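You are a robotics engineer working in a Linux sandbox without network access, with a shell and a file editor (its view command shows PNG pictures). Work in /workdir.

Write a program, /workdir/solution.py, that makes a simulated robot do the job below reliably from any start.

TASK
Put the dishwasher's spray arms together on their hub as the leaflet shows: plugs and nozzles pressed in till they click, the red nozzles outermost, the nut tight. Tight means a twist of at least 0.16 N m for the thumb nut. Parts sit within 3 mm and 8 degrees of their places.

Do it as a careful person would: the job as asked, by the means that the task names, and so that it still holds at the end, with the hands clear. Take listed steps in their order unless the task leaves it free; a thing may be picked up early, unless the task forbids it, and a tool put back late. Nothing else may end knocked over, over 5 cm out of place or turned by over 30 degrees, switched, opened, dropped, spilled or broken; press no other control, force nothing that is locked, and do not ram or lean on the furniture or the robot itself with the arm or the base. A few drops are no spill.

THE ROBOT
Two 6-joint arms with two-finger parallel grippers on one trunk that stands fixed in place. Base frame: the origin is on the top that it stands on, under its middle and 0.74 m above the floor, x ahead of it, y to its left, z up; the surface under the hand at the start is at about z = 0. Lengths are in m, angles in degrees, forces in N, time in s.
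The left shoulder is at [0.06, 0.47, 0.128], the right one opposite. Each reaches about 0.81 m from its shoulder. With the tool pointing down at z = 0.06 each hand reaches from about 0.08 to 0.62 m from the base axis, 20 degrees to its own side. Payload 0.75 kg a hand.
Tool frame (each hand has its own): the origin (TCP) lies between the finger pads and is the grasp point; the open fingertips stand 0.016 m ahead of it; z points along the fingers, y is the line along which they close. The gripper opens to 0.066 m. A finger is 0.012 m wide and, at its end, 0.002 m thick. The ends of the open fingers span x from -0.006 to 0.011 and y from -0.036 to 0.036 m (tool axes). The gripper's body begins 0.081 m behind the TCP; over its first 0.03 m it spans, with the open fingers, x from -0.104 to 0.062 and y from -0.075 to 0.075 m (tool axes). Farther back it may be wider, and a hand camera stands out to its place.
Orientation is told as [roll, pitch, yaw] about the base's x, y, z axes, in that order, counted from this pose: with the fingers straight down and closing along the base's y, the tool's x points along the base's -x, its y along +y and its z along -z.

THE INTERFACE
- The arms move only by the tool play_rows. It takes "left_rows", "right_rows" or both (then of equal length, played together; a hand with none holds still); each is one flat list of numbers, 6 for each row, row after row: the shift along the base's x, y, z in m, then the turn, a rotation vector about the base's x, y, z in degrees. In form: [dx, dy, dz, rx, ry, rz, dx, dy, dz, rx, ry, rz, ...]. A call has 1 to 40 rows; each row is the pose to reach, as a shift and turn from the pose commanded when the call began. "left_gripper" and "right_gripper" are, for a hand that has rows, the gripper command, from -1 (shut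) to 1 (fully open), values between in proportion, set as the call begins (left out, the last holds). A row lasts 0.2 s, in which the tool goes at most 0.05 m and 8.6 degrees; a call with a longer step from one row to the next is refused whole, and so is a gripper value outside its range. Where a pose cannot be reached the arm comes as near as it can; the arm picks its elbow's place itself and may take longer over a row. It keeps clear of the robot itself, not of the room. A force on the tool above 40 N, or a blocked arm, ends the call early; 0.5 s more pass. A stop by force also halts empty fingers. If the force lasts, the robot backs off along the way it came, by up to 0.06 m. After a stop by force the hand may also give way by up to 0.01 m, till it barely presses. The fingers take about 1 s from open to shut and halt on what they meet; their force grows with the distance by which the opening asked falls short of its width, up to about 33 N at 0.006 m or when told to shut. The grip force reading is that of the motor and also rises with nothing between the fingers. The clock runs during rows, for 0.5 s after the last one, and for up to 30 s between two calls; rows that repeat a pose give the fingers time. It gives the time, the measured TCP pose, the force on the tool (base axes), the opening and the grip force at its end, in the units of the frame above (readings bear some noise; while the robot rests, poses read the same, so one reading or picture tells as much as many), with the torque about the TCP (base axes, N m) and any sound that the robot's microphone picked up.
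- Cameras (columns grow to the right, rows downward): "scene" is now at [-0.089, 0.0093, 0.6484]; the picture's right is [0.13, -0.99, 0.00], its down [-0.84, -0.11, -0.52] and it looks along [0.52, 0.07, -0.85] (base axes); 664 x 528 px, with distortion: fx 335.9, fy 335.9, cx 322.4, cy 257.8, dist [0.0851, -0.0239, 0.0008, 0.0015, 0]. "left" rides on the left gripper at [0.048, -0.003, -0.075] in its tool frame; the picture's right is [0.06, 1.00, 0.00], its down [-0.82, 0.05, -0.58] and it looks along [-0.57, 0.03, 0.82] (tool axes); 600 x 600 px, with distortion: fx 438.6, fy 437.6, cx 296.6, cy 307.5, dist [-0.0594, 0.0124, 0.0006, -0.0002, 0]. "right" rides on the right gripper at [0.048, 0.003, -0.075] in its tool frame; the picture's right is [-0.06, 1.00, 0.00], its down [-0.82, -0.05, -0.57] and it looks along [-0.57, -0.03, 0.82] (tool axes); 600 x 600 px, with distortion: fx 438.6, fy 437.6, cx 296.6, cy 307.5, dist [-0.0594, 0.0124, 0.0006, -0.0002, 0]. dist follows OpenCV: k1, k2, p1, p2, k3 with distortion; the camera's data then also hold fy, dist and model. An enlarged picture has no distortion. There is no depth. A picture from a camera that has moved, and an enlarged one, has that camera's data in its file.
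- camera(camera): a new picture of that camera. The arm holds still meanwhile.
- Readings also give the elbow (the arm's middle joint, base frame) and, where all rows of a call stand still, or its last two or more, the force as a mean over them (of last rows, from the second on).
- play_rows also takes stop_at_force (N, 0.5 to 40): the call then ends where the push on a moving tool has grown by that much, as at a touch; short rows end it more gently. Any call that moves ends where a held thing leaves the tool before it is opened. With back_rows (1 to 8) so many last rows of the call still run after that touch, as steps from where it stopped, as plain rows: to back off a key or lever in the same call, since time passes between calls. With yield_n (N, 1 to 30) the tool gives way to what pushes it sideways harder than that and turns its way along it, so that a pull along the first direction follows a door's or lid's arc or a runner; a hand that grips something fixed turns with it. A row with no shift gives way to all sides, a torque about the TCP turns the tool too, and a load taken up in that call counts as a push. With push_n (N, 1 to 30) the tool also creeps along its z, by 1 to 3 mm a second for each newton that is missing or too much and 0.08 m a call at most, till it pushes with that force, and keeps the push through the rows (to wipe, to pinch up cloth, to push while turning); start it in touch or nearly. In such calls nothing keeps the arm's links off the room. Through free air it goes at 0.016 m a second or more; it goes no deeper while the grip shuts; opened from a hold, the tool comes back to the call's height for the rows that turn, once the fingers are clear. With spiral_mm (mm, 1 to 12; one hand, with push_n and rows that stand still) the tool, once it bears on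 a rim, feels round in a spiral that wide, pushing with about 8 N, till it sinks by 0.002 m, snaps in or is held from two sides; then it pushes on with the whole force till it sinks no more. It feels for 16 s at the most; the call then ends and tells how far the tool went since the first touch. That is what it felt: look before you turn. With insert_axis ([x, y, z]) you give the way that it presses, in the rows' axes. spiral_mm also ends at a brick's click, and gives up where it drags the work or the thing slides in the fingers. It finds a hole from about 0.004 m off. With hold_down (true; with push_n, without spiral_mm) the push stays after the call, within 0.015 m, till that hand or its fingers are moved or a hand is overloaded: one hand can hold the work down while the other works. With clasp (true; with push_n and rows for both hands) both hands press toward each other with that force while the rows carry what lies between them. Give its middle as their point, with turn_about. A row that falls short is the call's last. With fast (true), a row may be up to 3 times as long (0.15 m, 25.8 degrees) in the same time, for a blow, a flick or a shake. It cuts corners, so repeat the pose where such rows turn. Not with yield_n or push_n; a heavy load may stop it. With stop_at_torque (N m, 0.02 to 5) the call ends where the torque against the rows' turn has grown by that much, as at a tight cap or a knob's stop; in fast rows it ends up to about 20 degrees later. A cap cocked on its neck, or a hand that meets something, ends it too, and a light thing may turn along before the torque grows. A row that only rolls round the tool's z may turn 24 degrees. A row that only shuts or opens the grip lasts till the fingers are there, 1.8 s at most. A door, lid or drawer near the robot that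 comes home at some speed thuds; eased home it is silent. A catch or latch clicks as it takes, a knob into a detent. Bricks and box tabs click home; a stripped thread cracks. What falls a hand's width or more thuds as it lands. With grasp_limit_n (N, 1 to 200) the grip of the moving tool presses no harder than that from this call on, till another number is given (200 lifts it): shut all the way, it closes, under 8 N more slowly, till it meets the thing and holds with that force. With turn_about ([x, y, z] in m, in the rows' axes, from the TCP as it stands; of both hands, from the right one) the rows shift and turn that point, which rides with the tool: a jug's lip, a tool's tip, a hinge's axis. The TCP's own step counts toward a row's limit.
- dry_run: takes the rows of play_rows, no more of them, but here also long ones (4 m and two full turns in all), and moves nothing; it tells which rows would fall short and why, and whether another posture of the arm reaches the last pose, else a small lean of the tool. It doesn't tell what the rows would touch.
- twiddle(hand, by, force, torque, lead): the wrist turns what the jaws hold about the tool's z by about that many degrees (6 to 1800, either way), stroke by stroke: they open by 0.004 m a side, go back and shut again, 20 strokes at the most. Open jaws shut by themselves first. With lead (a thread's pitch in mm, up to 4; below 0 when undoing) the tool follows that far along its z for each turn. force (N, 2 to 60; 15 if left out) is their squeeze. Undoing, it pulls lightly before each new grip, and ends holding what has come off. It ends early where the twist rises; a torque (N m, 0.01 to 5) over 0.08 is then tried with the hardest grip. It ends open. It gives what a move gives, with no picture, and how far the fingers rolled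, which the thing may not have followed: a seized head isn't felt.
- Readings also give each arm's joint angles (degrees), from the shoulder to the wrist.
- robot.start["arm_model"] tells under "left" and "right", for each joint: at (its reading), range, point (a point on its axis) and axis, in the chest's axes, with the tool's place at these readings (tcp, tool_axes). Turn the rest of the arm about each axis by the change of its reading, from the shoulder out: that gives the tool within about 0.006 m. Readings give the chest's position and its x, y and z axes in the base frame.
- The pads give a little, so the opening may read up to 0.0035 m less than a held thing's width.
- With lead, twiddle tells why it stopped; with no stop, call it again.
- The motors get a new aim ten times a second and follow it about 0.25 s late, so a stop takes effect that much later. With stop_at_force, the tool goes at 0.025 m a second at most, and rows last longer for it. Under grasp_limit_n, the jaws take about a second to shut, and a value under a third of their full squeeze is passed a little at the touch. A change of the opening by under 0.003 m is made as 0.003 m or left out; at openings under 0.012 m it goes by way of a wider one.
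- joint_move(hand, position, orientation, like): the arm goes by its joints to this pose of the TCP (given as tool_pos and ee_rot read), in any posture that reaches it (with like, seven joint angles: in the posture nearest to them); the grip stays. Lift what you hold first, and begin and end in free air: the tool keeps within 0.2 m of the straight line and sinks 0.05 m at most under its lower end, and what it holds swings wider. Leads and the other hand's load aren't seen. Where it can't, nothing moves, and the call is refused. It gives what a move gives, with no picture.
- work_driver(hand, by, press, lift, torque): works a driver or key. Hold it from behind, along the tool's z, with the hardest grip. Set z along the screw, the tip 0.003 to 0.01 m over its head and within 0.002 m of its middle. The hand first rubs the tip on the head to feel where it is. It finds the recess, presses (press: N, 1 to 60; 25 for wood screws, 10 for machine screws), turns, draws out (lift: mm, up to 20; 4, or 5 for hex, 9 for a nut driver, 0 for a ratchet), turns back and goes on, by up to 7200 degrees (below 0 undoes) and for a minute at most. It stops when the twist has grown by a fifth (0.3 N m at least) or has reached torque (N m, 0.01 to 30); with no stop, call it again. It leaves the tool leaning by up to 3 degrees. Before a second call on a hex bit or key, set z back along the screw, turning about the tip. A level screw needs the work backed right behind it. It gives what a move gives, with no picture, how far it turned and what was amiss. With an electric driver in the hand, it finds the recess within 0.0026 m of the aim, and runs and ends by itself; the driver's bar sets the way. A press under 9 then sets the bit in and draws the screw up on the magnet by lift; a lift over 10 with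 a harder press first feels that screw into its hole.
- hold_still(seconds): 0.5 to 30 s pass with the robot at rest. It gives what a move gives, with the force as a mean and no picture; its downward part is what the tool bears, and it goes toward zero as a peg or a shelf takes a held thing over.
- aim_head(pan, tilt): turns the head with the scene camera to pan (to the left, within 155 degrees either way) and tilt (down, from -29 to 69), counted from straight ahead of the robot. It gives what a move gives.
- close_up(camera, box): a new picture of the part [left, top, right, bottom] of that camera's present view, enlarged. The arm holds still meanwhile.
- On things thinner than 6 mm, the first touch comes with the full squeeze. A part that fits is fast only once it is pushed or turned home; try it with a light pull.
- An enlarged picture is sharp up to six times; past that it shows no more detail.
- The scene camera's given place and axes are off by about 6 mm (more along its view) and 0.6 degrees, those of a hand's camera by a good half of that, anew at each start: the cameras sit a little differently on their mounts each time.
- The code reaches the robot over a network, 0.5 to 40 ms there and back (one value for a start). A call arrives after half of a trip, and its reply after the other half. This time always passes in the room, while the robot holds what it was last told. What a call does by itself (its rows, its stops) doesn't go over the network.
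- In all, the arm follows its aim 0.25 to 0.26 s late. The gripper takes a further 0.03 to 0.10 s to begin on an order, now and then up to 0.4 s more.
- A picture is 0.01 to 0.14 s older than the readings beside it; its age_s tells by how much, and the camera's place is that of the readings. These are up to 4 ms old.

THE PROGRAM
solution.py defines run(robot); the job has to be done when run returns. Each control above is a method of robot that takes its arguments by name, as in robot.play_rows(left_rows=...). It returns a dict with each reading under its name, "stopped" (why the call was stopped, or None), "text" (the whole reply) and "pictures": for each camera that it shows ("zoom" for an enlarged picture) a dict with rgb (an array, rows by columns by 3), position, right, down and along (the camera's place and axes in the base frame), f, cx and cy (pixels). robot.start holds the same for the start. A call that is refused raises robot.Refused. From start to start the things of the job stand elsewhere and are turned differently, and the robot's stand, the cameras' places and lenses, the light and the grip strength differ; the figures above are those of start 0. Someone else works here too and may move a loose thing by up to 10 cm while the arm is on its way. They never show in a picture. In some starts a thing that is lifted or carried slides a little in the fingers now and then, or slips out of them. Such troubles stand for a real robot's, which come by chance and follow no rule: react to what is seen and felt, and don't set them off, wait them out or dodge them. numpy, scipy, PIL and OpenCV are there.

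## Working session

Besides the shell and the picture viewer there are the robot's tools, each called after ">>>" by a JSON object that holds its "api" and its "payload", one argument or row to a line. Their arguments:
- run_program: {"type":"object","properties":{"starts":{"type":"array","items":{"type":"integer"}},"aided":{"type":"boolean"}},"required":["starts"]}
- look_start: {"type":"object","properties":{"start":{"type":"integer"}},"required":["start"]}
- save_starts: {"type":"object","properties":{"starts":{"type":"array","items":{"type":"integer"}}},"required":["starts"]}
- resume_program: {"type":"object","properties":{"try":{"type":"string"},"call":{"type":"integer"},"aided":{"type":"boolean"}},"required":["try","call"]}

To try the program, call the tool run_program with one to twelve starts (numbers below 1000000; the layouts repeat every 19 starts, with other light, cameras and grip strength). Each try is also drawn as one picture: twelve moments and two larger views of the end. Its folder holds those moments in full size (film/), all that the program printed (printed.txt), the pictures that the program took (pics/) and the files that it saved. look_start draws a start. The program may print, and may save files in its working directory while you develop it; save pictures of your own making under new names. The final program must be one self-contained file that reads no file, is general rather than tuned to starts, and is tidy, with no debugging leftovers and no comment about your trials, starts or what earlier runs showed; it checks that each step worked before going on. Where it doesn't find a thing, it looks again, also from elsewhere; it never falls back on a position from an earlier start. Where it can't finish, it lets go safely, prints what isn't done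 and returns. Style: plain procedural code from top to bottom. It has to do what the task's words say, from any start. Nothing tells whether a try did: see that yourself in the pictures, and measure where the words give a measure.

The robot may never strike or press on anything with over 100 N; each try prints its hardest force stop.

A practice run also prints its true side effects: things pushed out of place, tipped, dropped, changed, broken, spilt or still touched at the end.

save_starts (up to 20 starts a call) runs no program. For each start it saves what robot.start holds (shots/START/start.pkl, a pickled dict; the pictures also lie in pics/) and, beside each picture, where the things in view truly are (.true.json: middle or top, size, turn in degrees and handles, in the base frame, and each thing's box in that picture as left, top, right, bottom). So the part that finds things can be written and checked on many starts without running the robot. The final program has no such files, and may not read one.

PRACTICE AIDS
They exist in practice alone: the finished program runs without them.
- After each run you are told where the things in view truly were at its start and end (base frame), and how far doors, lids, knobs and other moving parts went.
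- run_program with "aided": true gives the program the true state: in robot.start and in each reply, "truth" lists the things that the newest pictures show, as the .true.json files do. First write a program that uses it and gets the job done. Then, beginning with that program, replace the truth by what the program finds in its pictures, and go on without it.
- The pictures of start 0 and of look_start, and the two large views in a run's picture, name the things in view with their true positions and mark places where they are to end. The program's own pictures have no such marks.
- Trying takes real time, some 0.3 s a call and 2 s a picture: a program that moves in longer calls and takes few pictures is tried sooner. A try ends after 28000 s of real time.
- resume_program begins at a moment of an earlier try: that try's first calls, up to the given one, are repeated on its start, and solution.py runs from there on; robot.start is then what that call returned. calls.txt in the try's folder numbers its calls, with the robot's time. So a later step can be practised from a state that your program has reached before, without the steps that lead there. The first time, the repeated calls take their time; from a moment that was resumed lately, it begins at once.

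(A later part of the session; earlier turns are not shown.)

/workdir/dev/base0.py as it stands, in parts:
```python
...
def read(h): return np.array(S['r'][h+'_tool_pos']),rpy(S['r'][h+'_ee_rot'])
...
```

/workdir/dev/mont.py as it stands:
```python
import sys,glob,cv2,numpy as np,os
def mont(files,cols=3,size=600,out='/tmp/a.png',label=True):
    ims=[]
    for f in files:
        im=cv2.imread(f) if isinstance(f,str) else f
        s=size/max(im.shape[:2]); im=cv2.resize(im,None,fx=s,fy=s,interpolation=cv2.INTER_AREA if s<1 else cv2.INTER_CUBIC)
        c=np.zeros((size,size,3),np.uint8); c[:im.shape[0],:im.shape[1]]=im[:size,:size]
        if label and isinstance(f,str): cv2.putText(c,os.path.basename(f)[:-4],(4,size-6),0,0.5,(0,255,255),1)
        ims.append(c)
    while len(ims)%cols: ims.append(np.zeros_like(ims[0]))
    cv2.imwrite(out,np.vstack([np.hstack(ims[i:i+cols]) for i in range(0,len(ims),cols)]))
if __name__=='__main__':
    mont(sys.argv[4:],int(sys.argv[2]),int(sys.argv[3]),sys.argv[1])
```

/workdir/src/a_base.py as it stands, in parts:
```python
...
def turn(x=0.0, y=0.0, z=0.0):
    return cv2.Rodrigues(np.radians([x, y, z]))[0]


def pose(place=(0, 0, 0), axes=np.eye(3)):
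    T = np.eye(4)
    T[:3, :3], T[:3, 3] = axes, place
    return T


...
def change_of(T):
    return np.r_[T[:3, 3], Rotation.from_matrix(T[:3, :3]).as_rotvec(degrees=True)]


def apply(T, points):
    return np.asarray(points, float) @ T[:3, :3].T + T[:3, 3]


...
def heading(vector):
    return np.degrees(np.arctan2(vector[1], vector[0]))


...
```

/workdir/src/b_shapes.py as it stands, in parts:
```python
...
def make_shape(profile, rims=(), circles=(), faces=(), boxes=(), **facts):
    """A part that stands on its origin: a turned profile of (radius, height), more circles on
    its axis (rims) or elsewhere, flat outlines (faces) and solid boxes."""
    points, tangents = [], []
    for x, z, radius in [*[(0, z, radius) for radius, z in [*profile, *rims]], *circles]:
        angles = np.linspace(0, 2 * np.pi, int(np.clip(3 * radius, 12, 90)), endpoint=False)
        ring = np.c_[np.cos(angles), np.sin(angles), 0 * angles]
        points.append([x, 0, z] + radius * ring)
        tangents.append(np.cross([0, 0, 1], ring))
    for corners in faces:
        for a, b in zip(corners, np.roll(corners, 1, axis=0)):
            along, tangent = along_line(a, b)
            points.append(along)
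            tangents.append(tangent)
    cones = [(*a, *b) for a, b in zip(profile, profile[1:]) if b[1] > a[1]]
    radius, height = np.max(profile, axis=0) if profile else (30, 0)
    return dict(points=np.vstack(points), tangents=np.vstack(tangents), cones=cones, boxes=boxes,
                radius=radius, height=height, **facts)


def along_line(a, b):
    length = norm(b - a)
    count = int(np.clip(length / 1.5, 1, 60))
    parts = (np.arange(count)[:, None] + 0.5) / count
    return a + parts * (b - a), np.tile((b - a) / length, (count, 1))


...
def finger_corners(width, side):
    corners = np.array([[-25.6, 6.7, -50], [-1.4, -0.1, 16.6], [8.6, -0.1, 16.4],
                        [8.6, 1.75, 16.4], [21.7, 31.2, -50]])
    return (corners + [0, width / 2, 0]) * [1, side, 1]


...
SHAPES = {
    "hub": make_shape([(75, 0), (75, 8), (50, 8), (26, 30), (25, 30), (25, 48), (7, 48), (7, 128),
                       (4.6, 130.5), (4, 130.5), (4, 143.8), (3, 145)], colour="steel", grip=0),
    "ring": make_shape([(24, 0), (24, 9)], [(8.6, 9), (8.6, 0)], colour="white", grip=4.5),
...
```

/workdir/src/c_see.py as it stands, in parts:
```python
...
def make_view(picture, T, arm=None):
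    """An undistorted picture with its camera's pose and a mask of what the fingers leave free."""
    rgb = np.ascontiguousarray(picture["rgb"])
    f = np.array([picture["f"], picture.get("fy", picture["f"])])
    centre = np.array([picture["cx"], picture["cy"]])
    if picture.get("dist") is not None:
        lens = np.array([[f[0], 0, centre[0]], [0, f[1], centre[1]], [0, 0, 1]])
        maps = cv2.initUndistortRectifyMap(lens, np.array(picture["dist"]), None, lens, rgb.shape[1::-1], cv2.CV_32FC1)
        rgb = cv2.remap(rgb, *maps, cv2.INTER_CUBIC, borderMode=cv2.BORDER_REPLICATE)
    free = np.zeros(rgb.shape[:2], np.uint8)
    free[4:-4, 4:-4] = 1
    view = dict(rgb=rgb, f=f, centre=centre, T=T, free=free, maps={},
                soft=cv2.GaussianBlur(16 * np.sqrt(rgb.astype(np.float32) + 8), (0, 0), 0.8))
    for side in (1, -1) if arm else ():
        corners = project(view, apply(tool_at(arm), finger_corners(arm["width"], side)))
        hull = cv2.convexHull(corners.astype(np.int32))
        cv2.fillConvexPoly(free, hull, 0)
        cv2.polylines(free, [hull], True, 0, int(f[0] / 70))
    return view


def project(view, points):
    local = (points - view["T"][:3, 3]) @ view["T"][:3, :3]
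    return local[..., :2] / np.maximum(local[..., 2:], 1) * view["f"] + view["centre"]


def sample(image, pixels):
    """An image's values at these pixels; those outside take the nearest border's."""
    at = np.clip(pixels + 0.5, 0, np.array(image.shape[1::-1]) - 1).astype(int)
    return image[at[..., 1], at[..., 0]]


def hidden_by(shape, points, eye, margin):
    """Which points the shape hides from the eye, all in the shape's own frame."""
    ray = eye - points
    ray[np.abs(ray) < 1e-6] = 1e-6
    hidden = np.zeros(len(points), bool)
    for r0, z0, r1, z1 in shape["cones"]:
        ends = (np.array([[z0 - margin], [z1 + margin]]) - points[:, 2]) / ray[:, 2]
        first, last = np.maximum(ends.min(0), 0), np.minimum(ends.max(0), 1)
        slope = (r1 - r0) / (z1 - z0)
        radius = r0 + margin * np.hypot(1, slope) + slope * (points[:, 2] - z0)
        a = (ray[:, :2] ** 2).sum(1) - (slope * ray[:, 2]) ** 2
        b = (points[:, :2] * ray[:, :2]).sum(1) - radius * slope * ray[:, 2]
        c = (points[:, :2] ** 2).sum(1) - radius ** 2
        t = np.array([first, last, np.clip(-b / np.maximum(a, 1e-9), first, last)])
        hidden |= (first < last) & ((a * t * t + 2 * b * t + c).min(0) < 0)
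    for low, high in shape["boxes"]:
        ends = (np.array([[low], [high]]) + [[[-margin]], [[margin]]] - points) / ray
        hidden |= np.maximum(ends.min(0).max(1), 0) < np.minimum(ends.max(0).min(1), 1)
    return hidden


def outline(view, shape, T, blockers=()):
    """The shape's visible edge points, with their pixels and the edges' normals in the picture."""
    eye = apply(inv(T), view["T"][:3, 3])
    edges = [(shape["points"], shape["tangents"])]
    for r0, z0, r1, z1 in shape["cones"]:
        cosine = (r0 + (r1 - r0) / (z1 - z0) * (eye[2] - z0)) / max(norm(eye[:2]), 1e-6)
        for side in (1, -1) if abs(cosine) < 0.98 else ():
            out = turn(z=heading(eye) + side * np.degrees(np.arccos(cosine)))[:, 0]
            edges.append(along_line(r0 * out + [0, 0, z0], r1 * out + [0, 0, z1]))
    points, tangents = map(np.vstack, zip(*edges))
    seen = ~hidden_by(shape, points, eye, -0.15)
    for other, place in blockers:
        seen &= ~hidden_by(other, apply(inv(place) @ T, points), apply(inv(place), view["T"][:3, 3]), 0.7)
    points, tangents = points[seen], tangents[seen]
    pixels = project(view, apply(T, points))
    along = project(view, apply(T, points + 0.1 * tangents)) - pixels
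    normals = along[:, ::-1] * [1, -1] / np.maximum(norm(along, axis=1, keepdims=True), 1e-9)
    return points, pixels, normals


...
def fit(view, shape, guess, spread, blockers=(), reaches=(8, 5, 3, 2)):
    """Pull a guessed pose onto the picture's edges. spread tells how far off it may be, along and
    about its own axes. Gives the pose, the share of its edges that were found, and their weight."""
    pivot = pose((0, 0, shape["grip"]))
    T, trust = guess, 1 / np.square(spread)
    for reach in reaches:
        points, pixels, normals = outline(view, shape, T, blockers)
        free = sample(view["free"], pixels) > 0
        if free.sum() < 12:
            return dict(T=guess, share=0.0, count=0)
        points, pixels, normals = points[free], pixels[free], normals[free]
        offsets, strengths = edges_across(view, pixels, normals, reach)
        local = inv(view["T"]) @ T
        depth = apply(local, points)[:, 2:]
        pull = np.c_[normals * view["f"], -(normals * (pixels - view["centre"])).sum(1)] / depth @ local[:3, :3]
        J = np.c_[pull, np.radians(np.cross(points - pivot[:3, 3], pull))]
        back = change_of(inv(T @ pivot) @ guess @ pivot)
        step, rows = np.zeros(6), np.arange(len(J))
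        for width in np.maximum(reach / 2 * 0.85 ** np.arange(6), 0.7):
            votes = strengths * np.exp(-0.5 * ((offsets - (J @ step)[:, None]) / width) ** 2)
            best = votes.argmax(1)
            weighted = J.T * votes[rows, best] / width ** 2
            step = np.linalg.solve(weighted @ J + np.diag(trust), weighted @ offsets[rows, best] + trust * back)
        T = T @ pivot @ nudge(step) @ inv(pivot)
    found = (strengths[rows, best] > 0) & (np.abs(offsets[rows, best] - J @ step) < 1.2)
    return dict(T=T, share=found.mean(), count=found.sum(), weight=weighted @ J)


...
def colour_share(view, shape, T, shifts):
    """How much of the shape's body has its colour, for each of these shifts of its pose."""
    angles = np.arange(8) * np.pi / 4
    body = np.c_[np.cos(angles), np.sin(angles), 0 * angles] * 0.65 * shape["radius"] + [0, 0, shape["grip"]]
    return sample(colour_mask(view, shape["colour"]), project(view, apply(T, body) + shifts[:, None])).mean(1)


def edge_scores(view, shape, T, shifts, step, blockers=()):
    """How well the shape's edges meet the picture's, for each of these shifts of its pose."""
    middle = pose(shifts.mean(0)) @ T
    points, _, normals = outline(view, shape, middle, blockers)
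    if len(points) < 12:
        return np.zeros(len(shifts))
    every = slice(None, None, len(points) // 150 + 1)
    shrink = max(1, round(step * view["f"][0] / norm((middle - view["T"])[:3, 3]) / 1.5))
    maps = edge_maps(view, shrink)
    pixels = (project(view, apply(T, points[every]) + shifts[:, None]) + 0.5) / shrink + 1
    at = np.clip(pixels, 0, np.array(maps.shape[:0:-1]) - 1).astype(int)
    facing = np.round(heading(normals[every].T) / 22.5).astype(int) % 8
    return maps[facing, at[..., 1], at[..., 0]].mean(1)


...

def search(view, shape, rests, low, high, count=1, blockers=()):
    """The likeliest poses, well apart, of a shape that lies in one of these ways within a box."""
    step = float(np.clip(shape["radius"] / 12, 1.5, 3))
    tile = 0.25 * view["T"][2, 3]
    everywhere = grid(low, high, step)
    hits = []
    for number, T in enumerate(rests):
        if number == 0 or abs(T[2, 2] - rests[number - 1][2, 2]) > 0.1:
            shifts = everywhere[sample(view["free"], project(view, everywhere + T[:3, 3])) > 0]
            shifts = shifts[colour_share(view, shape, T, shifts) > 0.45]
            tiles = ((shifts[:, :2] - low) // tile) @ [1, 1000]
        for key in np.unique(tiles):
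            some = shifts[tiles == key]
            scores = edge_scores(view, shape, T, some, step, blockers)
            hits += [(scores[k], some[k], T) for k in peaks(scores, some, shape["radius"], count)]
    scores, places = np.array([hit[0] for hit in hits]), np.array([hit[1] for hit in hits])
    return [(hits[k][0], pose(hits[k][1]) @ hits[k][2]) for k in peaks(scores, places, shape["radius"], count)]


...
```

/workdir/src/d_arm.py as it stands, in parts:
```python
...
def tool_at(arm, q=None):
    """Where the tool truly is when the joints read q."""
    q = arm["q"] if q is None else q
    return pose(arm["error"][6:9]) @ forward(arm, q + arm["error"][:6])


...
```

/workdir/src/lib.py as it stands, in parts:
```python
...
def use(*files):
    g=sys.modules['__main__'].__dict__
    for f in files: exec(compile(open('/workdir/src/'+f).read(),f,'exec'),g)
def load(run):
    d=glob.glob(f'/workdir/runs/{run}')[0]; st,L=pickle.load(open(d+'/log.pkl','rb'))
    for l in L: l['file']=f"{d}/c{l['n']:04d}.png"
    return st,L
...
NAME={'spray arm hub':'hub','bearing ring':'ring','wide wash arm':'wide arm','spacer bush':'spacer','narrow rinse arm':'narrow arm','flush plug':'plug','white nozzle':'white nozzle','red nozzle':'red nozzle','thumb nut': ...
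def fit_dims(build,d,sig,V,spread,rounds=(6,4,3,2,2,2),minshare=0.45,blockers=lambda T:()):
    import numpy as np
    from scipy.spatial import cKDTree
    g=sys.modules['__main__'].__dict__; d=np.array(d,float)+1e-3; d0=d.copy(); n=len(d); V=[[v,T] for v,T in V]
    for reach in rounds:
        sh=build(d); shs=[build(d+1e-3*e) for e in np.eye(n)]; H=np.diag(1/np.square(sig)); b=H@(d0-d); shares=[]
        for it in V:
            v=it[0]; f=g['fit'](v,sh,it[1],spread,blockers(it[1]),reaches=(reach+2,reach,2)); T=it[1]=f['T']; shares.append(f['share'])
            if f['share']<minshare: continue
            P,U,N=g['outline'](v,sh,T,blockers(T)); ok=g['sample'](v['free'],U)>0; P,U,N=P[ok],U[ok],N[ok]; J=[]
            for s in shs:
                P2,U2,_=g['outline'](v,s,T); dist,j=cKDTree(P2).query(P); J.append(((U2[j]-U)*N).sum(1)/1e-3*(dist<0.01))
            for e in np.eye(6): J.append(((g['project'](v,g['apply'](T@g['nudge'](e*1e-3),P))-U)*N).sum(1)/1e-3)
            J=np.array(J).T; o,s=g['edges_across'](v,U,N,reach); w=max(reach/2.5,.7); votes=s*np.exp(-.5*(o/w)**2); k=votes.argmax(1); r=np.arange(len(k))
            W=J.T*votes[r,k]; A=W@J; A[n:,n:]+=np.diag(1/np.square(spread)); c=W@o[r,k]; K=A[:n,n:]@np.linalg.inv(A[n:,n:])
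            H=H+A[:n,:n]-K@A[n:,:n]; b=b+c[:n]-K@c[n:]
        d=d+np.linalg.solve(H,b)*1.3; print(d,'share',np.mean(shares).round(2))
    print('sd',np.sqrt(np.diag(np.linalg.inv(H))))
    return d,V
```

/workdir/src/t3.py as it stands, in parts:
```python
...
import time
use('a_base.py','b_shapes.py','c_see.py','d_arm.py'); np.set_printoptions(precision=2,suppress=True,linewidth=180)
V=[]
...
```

View /tmp/a.png

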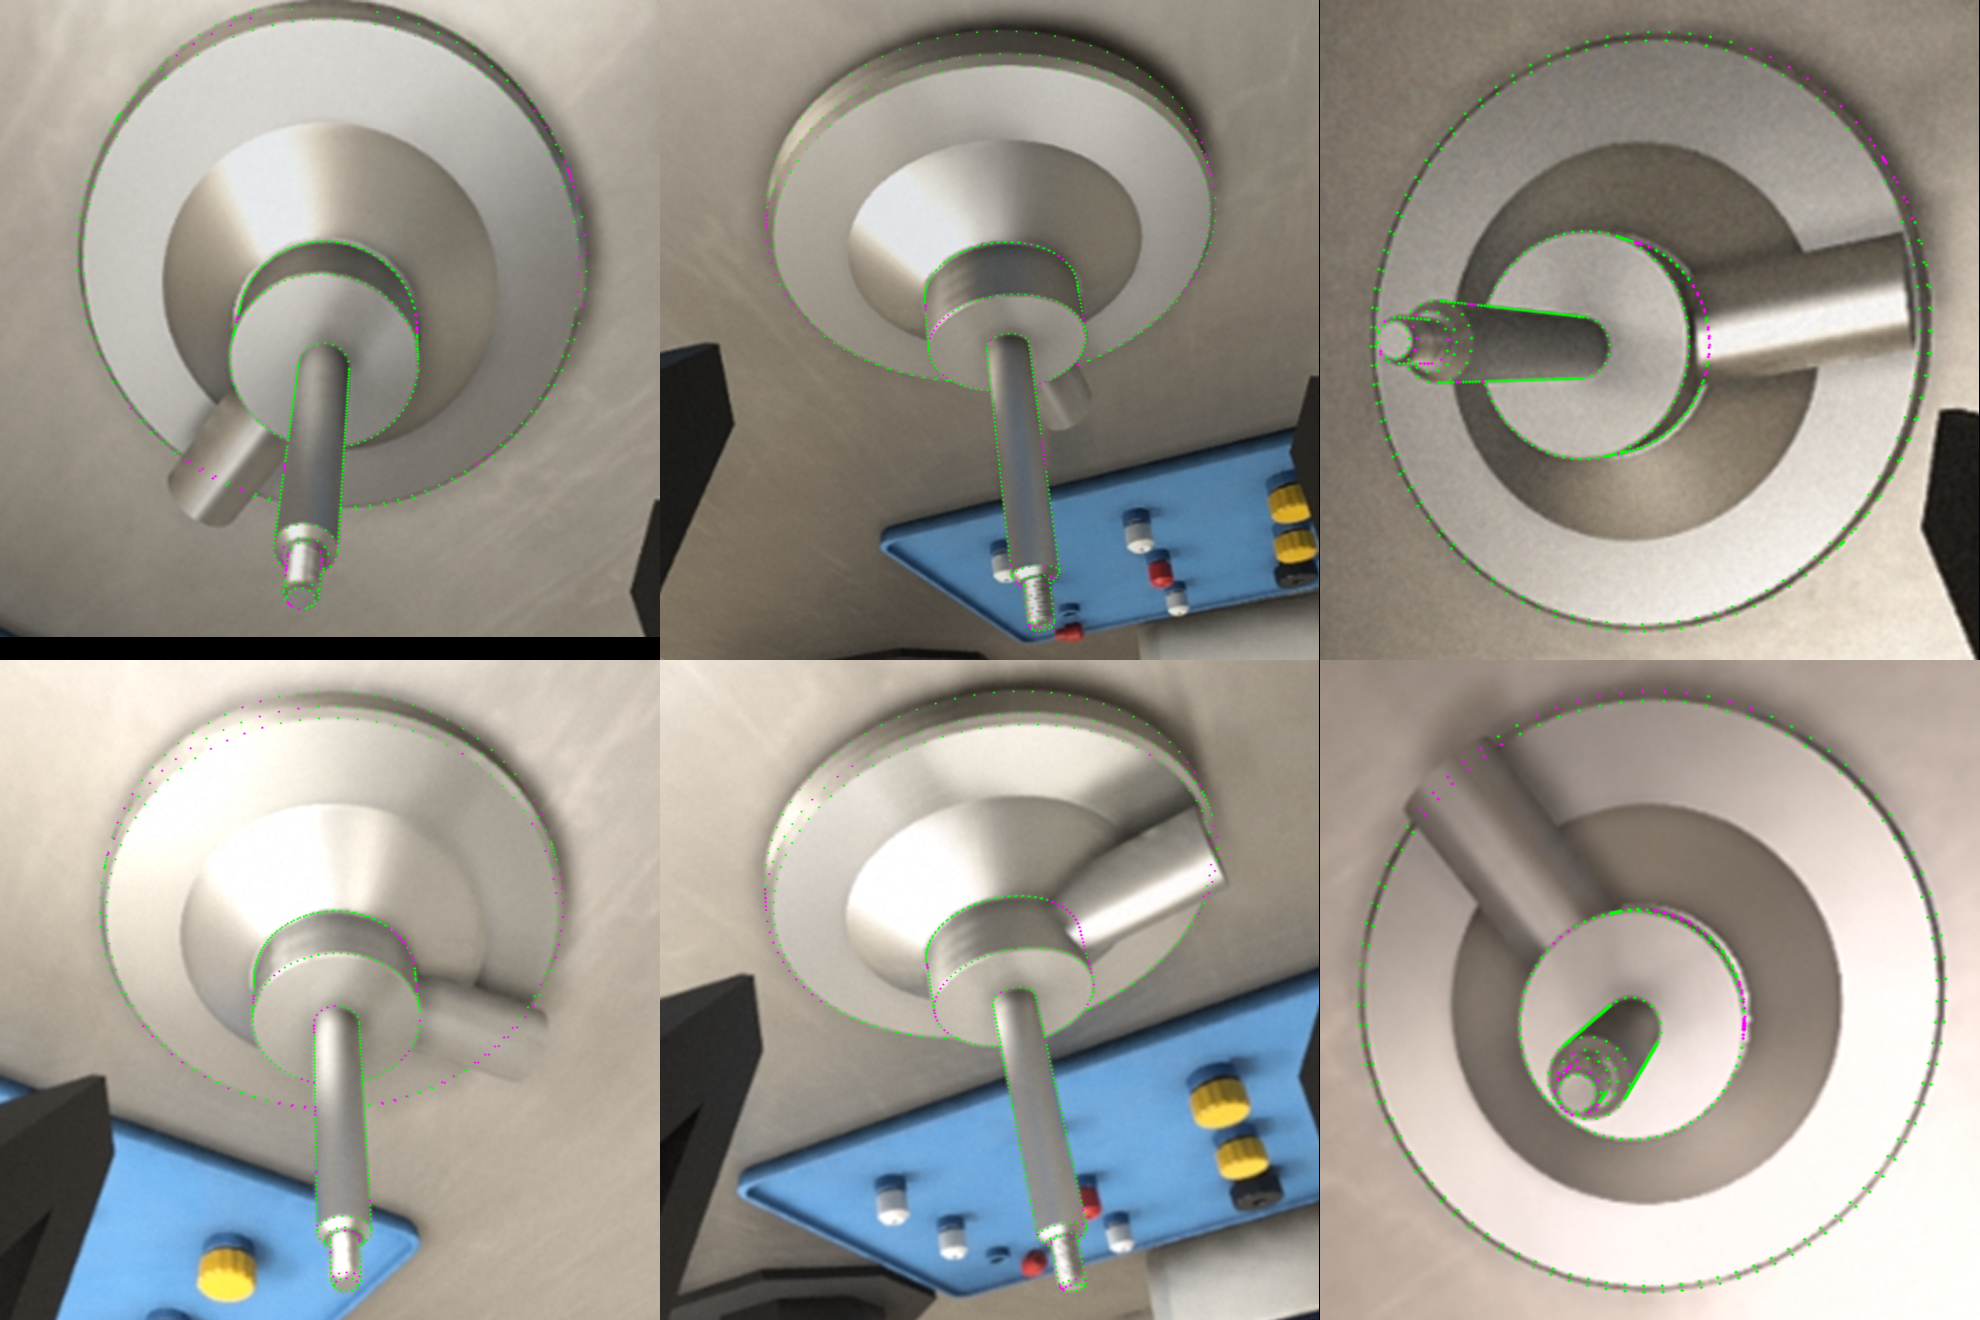

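```bash
cd /workdir/src; python3 - <<'E'
s=open('a_base.py').read()
s=s.replace('''    return np.r_[T[:3, 3], Rotation.from_matrix(T[:3, :3]).as_rotvec(degrees=True)]
''','''    """The shift and rotation vector of a pose that is well short of a half turn."""
    axis = (T[[2, 0, 1], [1, 2, 0]] - T[[1, 2, 0], [2, 0, 1]]) / 2
    angle = np.arctan2(norm(axis), (T[0, 0] + T[1, 1] + T[2, 2] - 1) / 2)
    return np.concatenate([T[:3, 3], axis * np.degrees(angle) / max(norm(axis), 1e-12)])
''')
open('a_base.py','w').write(s)

s=open('c_see.py').read()
a=s.index('    for side in (1, -1) if arm else ():'); b=s.index('def project(')
s=s[:a]+'''    if arm is None:
        return view
    return covered(view, [apply(tool_at(arm), finger_corners(arm["width"], side)) for side in (1, -1)])


def covered(view, solids):
    """The view without what these convex clouds of points hide."""
    free = view["free"].copy()
    for points in solids:
        hull = cv2.convexHull(np.clip(project(view, points), -5000, 5000).astype(np.int32))
        cv2.fillConvexPoly(free, hull, 0)
        cv2.polylines(free, [hull], True, 0, int(view["f"][0] / 80))
    return dict(view, free=free)


'''+s[b:]
s=s.replace('def hidden_by(shape, points, eye, margin):\n    """Which points the shape hides from the eye, all in the shape\'s own frame."""\n','def hidden_by(shape, points, eye, margin=-0.15):\n    """Which of its own points a shape hides from the eye."""\n')
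s=s.replace('def outline(view, shape, T, blockers=()):','def outline(view, shape, T):')
s=s.replace('''    seen = ~hidden_by(shape, points, eye, -0.15)
    for other, place in blockers:
        seen &= ~hidden_by(other, apply(inv(place) @ T, points), apply(inv(place), view["T"][:3, 3]), 0.7)
''','''    seen = ~hidden_by(shape, points, eye)
''')
s=s.replace(', blockers=()','').replace(', blockers)',')')
a=s.index('def search(')
s=s[:a]+'''def search(view, shape, rests, places, count=1):
    """The likeliest poses, well apart, of a shape that lies in one of these ways at one of these places."""
    hits = []
    for number, T in enumerate(rests):
        if number == 0 or abs(T[2, 2] - rests[number - 1][2, 2]) > 0.1:
            shifts = places[sample(view["free"], project(view, places + apply(T, [0, 0, shape["grip"]]))) > 0]
            shifts = shifts[colour_share(view, shape, T, shifts) > 0.45]
            tiles = (shifts - places.min(0)) // (0.25 * view["T"][2, 3]) @ [1, 1000, 0]
        for key in np.unique(tiles):
            some = shifts[tiles == key]
            scores = edge_scores(view, shape, T, some)
            hits += [(scores[k], pose(some[k]) @ T) for k in peaks(scores, some, shape, count)]
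    middles = np.array([apply(T, [0, 0, shape["grip"]]) for _, T in hits])
    return [hits[k] for k in peaks(np.array([score for score, _ in hits]), middles, shape, count)]


def peaks(scores, places, shape, count):
    scores, best = scores.copy(), []
    while len(best) < count and len(scores) and scores.max() > 0.02:
        best.append(scores.argmax())
        scores[norm(places - places[best[-1]], axis=1) < 1.8 * shape["radius"]] = 0
    return best
'''
s=s.replace('def edge_scores(view, shape, T, shifts, step):','def edge_scores(view, shape, T, shifts):').replace('round(step * view["f"][0]','round(shape["step"] * view["f"][0]')
open('c_see.py','w').write(s)

s=open('b_shapes.py').read()
s=s.replace('''    radius, height = np.max(profile, axis=0) if profile else (30, 0)
    return dict(points=np.vstack(points), tangents=np.vstack(tangents), cones=cones, boxes=boxes,
                radius=radius, height=height, **facts)
''','''    radius, height = np.max(profile, axis=0)
    solids = [np.vstack([circle(r0, z0), circle(r1, z1)]) for r0, z0, r1, z1 in cones]
    solids += [np.array(np.meshgrid(*zip(low, high))).reshape(3, -1).T for low, high in boxes]
    return dict(points=np.vstack(points), tangents=np.vstack(tangents), cones=cones, boxes=boxes, solids=solids,
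                radius=radius, height=height, step=np.clip(radius / 12, 1.5, 3), **facts)


def circle(radius, z=0, count=16):
    angles = np.linspace(0, 2 * np.pi, count, endpoint=False)
    return np.c_[radius * np.cos(angles), radius * np.sin(angles), np.full(count, z)]
''').replace('''        angles = np.linspace(0, 2 * np.pi, int(np.clip(3 * radius, 12, 90)), endpoint=False)
        ring = np.c_[np.cos(angles), np.sin(angles), 0 * angles]
''','''        ring = circle(1, count=int(np.clip(3 * radius, 12, 90)))
''')
s=s.replace('''[(75, 0), (75, 8), (50, 8), (26, 30), (25, 30), (25, 48), (7, 48), (7, 128),
                       (4.6, 130.5), (4, 130.5), (4, 143.8), (3, 145)]''','''[(75, 2), (75, 10), (73, 13), (50, 13), (25.7, 29), (25.7, 49), (7, 49), (7, 129),
                       (5, 131), (3.7, 131), (3.7, 143.8), (3, 145)]''')
open('b_shapes.py','w').write(s)
s=open('c_see.py').read()
s=s.replace('''    angles = np.arange(8) * np.pi / 4
    body = np.c_[np.cos(angles), np.sin(angles), 0 * angles] * 0.65 * shape["radius"] + [0, 0, shape["grip"]]
''','''    body = circle(0.65 * shape["radius"], shape["grip"], 8)
''')
open('c_see.py','w').write(s)
s=open('lib.py').read()
s=s.replace(",blockers=lambda T:()","").replace(",blockers(it[1])","").replace(",blockers(T)","")
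open('lib.py','w').write(s)
E
cat > t4.py <<'E'
from lib import *
use('a_base.py','b_shapes.py','c_see.py','d_arm.py'); np.set_printoptions(precision=2,suppress=True,linewidth=180)
V=pickle.load(open('/tmp/hubviews2.pkl','rb'))
def build(d):
    z1,r2,z2,r3,r4,z4,r5,z5,r6,z6,r7,z7,r8,r9,z0=d
    return make_shape([(75,z0),(75,z1),(r2,z2),(r3,z2),(r4,z4),(r5,z4),(r5,z5),(r6,z5),(r6,z6),(r7,z7),(r8,z7),(r8,143.8),(r9,145)],colour='steel',grip=0)
d,V=fit_dims(build,[10,73,13.5,50.5,27,29,25.7,49.3,7,129,5,131,3.7,3,2.5],[2]*15,V,[10,10,10,3,3,1],rounds=(4,3,3,3,2,2,2,2))
pickle.dump(V,open('/tmp/hubviews3.pkl','wb'))
import json
L4=pickle.load(open('/workdir/runs/004_start6/log.pkl','rb')); print([(i,l['tag'],l['cam']) for i,l in enumerate(L4)][12:])
im=cv2.imread('/workdir/runs/004_start6/s029_hubside.png'); im2=cv2.imread('/workdir/runs/005_start6/s070_sz.png')
mont([cv2.resize(v['rgb'][:,:,::-1][int(u[1])-40:int(u[1])+40,int(u[0])-40:int(u[0])+40],None,fx=8,fy=8,interpolation=cv2.INTER_CUBIC) for v,T in [V[4],V[16],V[28]] for u in [project(v,apply(T,turn(z=heading(apply(inv(T),v['T'][:3,3]))+60)@[65,0,8]))]]+[im,im2],3,640)
E
python3 t4.py
```

```text
[ 10.34  73.26  13.77  50.09  26.46  29.35  25.81  49.39   6.98 129.04   5.02 130.99   3.61   3.03   2.05] share 0.79
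[ 10.63  73.22  13.92  50.16  26.12  29.29  25.8   49.38   6.99 129.07   5.04 131.04   3.64   3.     2.37] share 0.82
[ 10.86  73.2   14.05  50.14  25.86  29.32  25.79  49.45   6.99 129.08   5.06 131.09   3.66   3.     2.58] share 0.82
[ 11.18  73.12  14.11  50.08  25.73  29.32  25.75  49.5    6.98 129.12   5.05 131.14   3.66   3.02   2.83] share 0.82
[ 11.69  72.99  14.19  50.    25.69  29.41  25.71  49.56   6.98 129.13   5.06 131.19   3.72   2.98   3.21] share 0.83
[ 12.25  72.85  14.2   49.9   25.65  29.45  25.66  49.58   6.97 129.14   5.05 131.2    3.74   2.96   3.57] share 0.83
[ 12.55  72.77  14.2   49.85  25.63  29.47  25.64  49.59   6.96 129.14   5.03 131.18   3.75   2.95   3.79] share 0.83
[ 12.62  72.75  14.21  49.85  25.62  29.48  25.63  49.6    6.95 129.14   5.03 131.17   3.76   2.93   3.85] share 0.83
sd [0.1  0.02 0.09 0.02 0.03 0.08 0.02 0.07 0.01 0.07 0.04 0.07 0.02 0.04 0.14]
[(12, 'ring', 'left'), (13, 'ring_z', 'left'), (14, 'spacer', 'left'), (15, 'spacer_z', 'left'), (16, 'hub', 'left'), (17, 'hub_z', 'left'), (18, 'tray', 'right'), (19, 'plug', 'right'), (20, 'plug_z', 'right'), (21, 'nut', 'right'), (22, 'nut_z', 'right'), (23, 'white', 'right'), (24, 'white_z', 'right'), (25, 'red', 'right'), (26, 'red_z', 'right'), (27, 'lying', 'right'), (28, 'lying_z', 'right'), (29, 'hubside', 'right'), (30, 'hubside_z', 'right'), (31, 'hubtop', 'right'), (32, 'hubtop_z', 'right')]
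```

View /tmp/a.png

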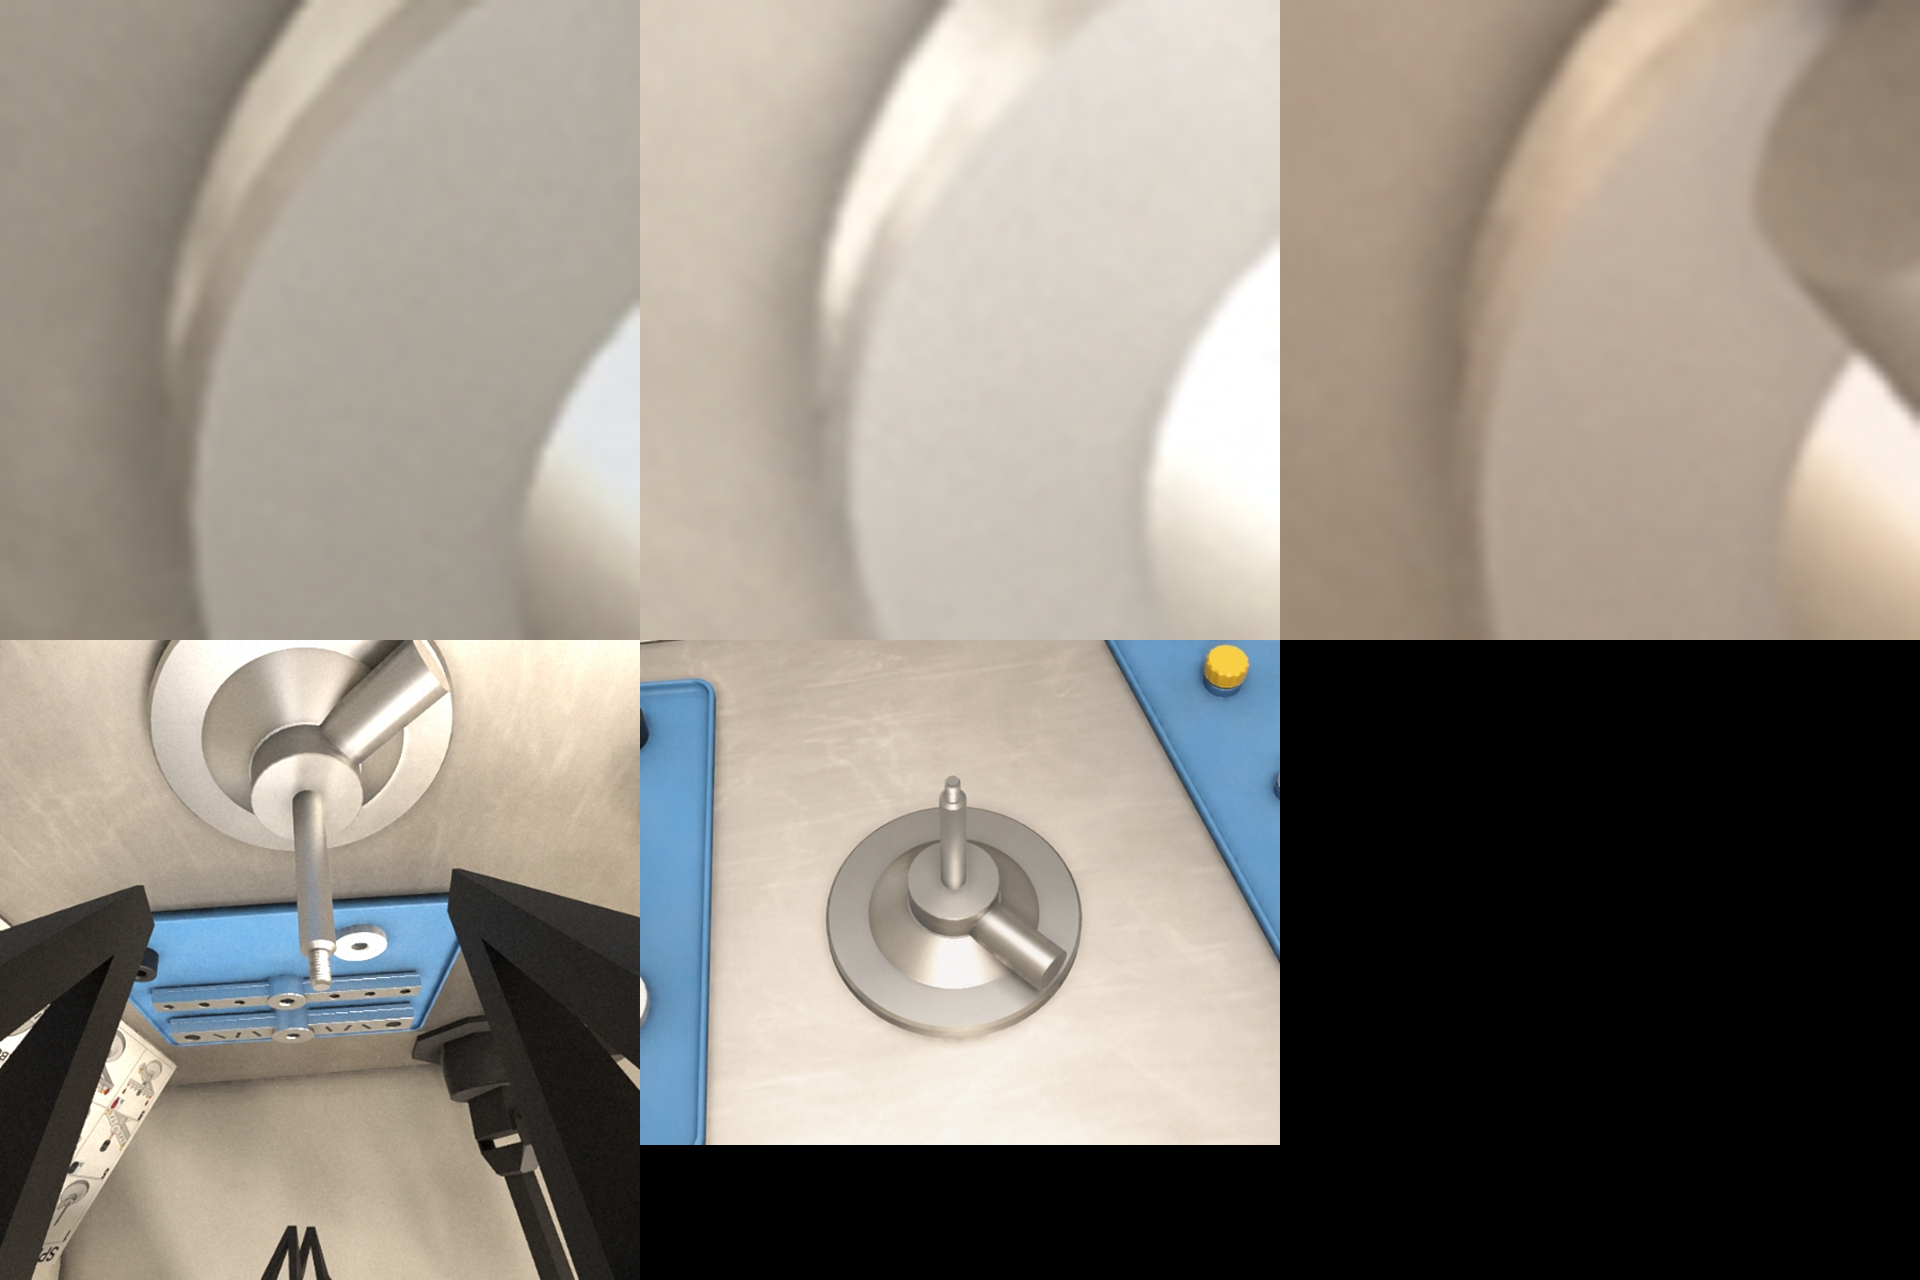

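```bash
cd /workdir/src; ls -la; cat a_base.py b_shapes.py
```

```text
total 76
drwxr-xr-x 2 agent agent  4096 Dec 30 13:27 .
drwxr-xr-x 9 agent agent  4096 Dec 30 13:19 ..
-rw-r--r-- 1 agent agent  1473 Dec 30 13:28 a_base.py
-rw-r--r-- 1 agent agent  4076 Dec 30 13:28 b_shapes.py
-rw-r--r-- 1 agent agent 10675 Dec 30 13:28 c_see.py
-rw-r--r-- 1 agent agent  8592 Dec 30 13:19 d_arm.py
-rw-r--r-- 1 agent agent  2967 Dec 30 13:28 lib.py
-rwxr-xr-x 1 agent agent    93 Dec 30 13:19 mk.sh
-rw-r--r-- 1 agent agent   624 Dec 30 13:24 t1.py
-rw-r--r-- 1 agent agent  1489 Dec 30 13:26 t2.py
-rw-r--r-- 1 agent agent  1068 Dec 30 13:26 t3.py
-rw-r--r-- 1 agent agent  1094 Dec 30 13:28 t4.py
-rw-r--r-- 1 agent agent  2352 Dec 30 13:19 x_collect.py
-rw-r--r-- 1 agent agent  1647 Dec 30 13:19 x_dev.py
-rw-r--r-- 1 agent agent   956 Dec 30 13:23 x_e1.py
"""Put the dishwasher's spray arms together on their hub.

Lengths are in mm, angles in degrees and poses are 4 x 4 matrices in the base frame.
"""
import cv2
import numpy as np
from numpy.linalg import inv, norm
from scipy.optimize import least_squares
from scipy.spatial.transform import Rotation


class Trouble(Exception):
    """A step did not come out as it should."""


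job = {}
arms = {}
things = []


# ---------------------------------------------------------------- geometry

def turn(x=0.0, y=0.0, z=0.0):
    return cv2.Rodrigues(np.radians([x, y, z]))[0]


def pose(place=(0, 0, 0), axes=np.eye(3)):
    T = np.eye(4)
    T[:3, :3], T[:3, 3] = axes, place
    return T


def nudge(change):
    return pose(change[:3], turn(*change[3:]))


def change_of(T):
    """The shift and rotation vector of a pose that is well short of a half turn."""
    axis = (T[[2, 0, 1], [1, 2, 0]] - T[[1, 2, 0], [2, 0, 1]]) / 2
    angle = np.arctan2(norm(axis), (T[0, 0] + T[1, 1] + T[2, 2] - 1) / 2)
    return np.concatenate([T[:3, 3], axis * np.degrees(angle) / max(norm(axis), 1e-12)])


def apply(T, points):
    return np.asarray(points, float) @ T[:3, :3].T + T[:3, 3]


def raised(T, height):
    return pose((0, 0, height)) @ T


def heading(vector):
    return np.degrees(np.arctan2(vector[1], vector[0]))


def wrap(angle, period=360):
    return (angle + period / 2) % period - period / 2


def tilt_of(T):
    return np.degrees(np.arccos(np.clip(T[2, 2], -1, 1)))


# ---------------------------------------------------------------- what the parts look like

def make_shape(profile, rims=(), circles=(), faces=(), boxes=(), **facts):
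    """A part that stands on its origin: a turned profile of (radius, height), more circles on
    its axis (rims) or elsewhere, flat outlines (faces) and solid boxes."""
    points, tangents = [], []
    for x, z, radius in [*[(0, z, radius) for radius, z in [*profile, *rims]], *circles]:
        ring = circle(1, count=int(np.clip(3 * radius, 12, 90)))
        points.append([x, 0, z] + radius * ring)
        tangents.append(np.cross([0, 0, 1], ring))
    for corners in faces:
        for a, b in zip(corners, np.roll(corners, 1, axis=0)):
            along, tangent = along_line(a, b)
            points.append(along)
            tangents.append(tangent)
    cones = [(*a, *b) for a, b in zip(profile, profile[1:]) if b[1] > a[1]]
    radius, height = np.max(profile, axis=0)
    solids = [np.vstack([circle(r0, z0), circle(r1, z1)]) for r0, z0, r1, z1 in cones]
    solids += [np.array(np.meshgrid(*zip(low, high))).reshape(3, -1).T for low, high in boxes]
    return dict(points=np.vstack(points), tangents=np.vstack(tangents), cones=cones, boxes=boxes, solids=solids,
                radius=radius, height=height, step=np.clip(radius / 12, 1.5, 3), **facts)


def circle(radius, z=0, count=16):
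    angles = np.linspace(0, 2 * np.pi, count, endpoint=False)
    return np.c_[radius * np.cos(angles), radius * np.sin(angles), np.full(count, z)]


def along_line(a, b):
    length = norm(b - a)
    count = int(np.clip(length / 1.5, 1, 60))
    parts = (np.arange(count)[:, None] + 0.5) / count
    return a + parts * (b - a), np.tile((b - a) / length, (count, 1))


def rectangle(length, width, x, z, angle=0):
    corners = np.array([[1, 1, 0], [-1, 1, 0], [-1, -1, 0], [1, -1, 0]]) * [length / 2, width / 2, 0]
    return apply(pose((x, 0, z), turn(z=angle)), corners)


def spray_arm(length, width, top, boss, holes, hole_radius, slots=(), **facts):
    return make_shape(
        [(boss[0], 0), boss], [(8.7, boss[1])],
        circles=[(side * x, top, hole_radius) for x in holes for side in (1, -1)],
        faces=[rectangle(length, width, 0, top)]
        + [rectangle(4, 18, side * x, top + 0.4, angle) for x, angle in slots for side in (1, -1)],
        boxes=[((-length / 2, -width / 2, 5), (length / 2, width / 2, top))],
        colour="steel", top=top, **facts)


def finger_corners(width, side):
    corners = np.array([[-25.6, 6.7, -50], [-1.4, -0.1, 16.6], [8.6, -0.1, 16.4],
                        [8.6, 1.75, 16.4], [21.7, 31.2, -50]])
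    return (corners + [0, width / 2, 0]) * [1, side, 1]


def finger_shape(width):
    edges = [along_line(c[k], c[k + 1]) for c in (finger_corners(width, 1), finger_corners(width, -1))
             for k in (0, 1, 3)]
    return dict(points=np.vstack([e[0] for e in edges]), tangents=np.vstack([e[1] for e in edges]),
                cones=[], boxes=[], radius=30, grip=0)


NOZZLE = [(3.7, 0), (5.2, 1.5), (5.2, 10), (8.5, 10), (8.5, 21.5), (5.5, 25)]
SHAPES = {
    "hub": make_shape([(75, 2), (75, 10), (73, 13), (50, 13), (25.7, 29), (25.7, 49), (7, 49), (7, 129),
                       (5, 131), (3.7, 131), (3.7, 143.8), (3, 145)], colour="steel", grip=0),
    "ring": make_shape([(24, 0), (24, 9)], [(8.6, 9), (8.6, 0)], colour="white", grip=4.5),
    "wide arm": spray_arm(280, 35.7, 21, (24.6, 27), [118], 9.35, [(42, 20), (64, -20), (86, 35)], grip=13),
    "spacer": make_shape([(16, 0), (16, 20)], [(8.7, 20), (8.7, 0)], colour="black", grip=10),
    "narrow arm": spray_arm(270, 21.9, 18.75, (19.66, 21.75), [48, 84, 120], 5.35, grip=11),
    "plug": make_shape([(7.7, 0), (9.2, 1.5), (9.2, 12), (13.5, 12), (13.5, 22), (12.6, 24)], colour="yellow", grip=17),
    "nut": make_shape([(11, 0), (11, 4), (16.4, 4), (16.4, 19)], [(4.6, 19), (4.6, 0)], colour="black", grip=10),
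    "white nozzle": make_shape(NOZZLE, [(1.6, 25)], colour="white", grip=15),
    "red nozzle": make_shape(NOZZLE, [(1.6, 25)], colour="red", grip=15),
}
```

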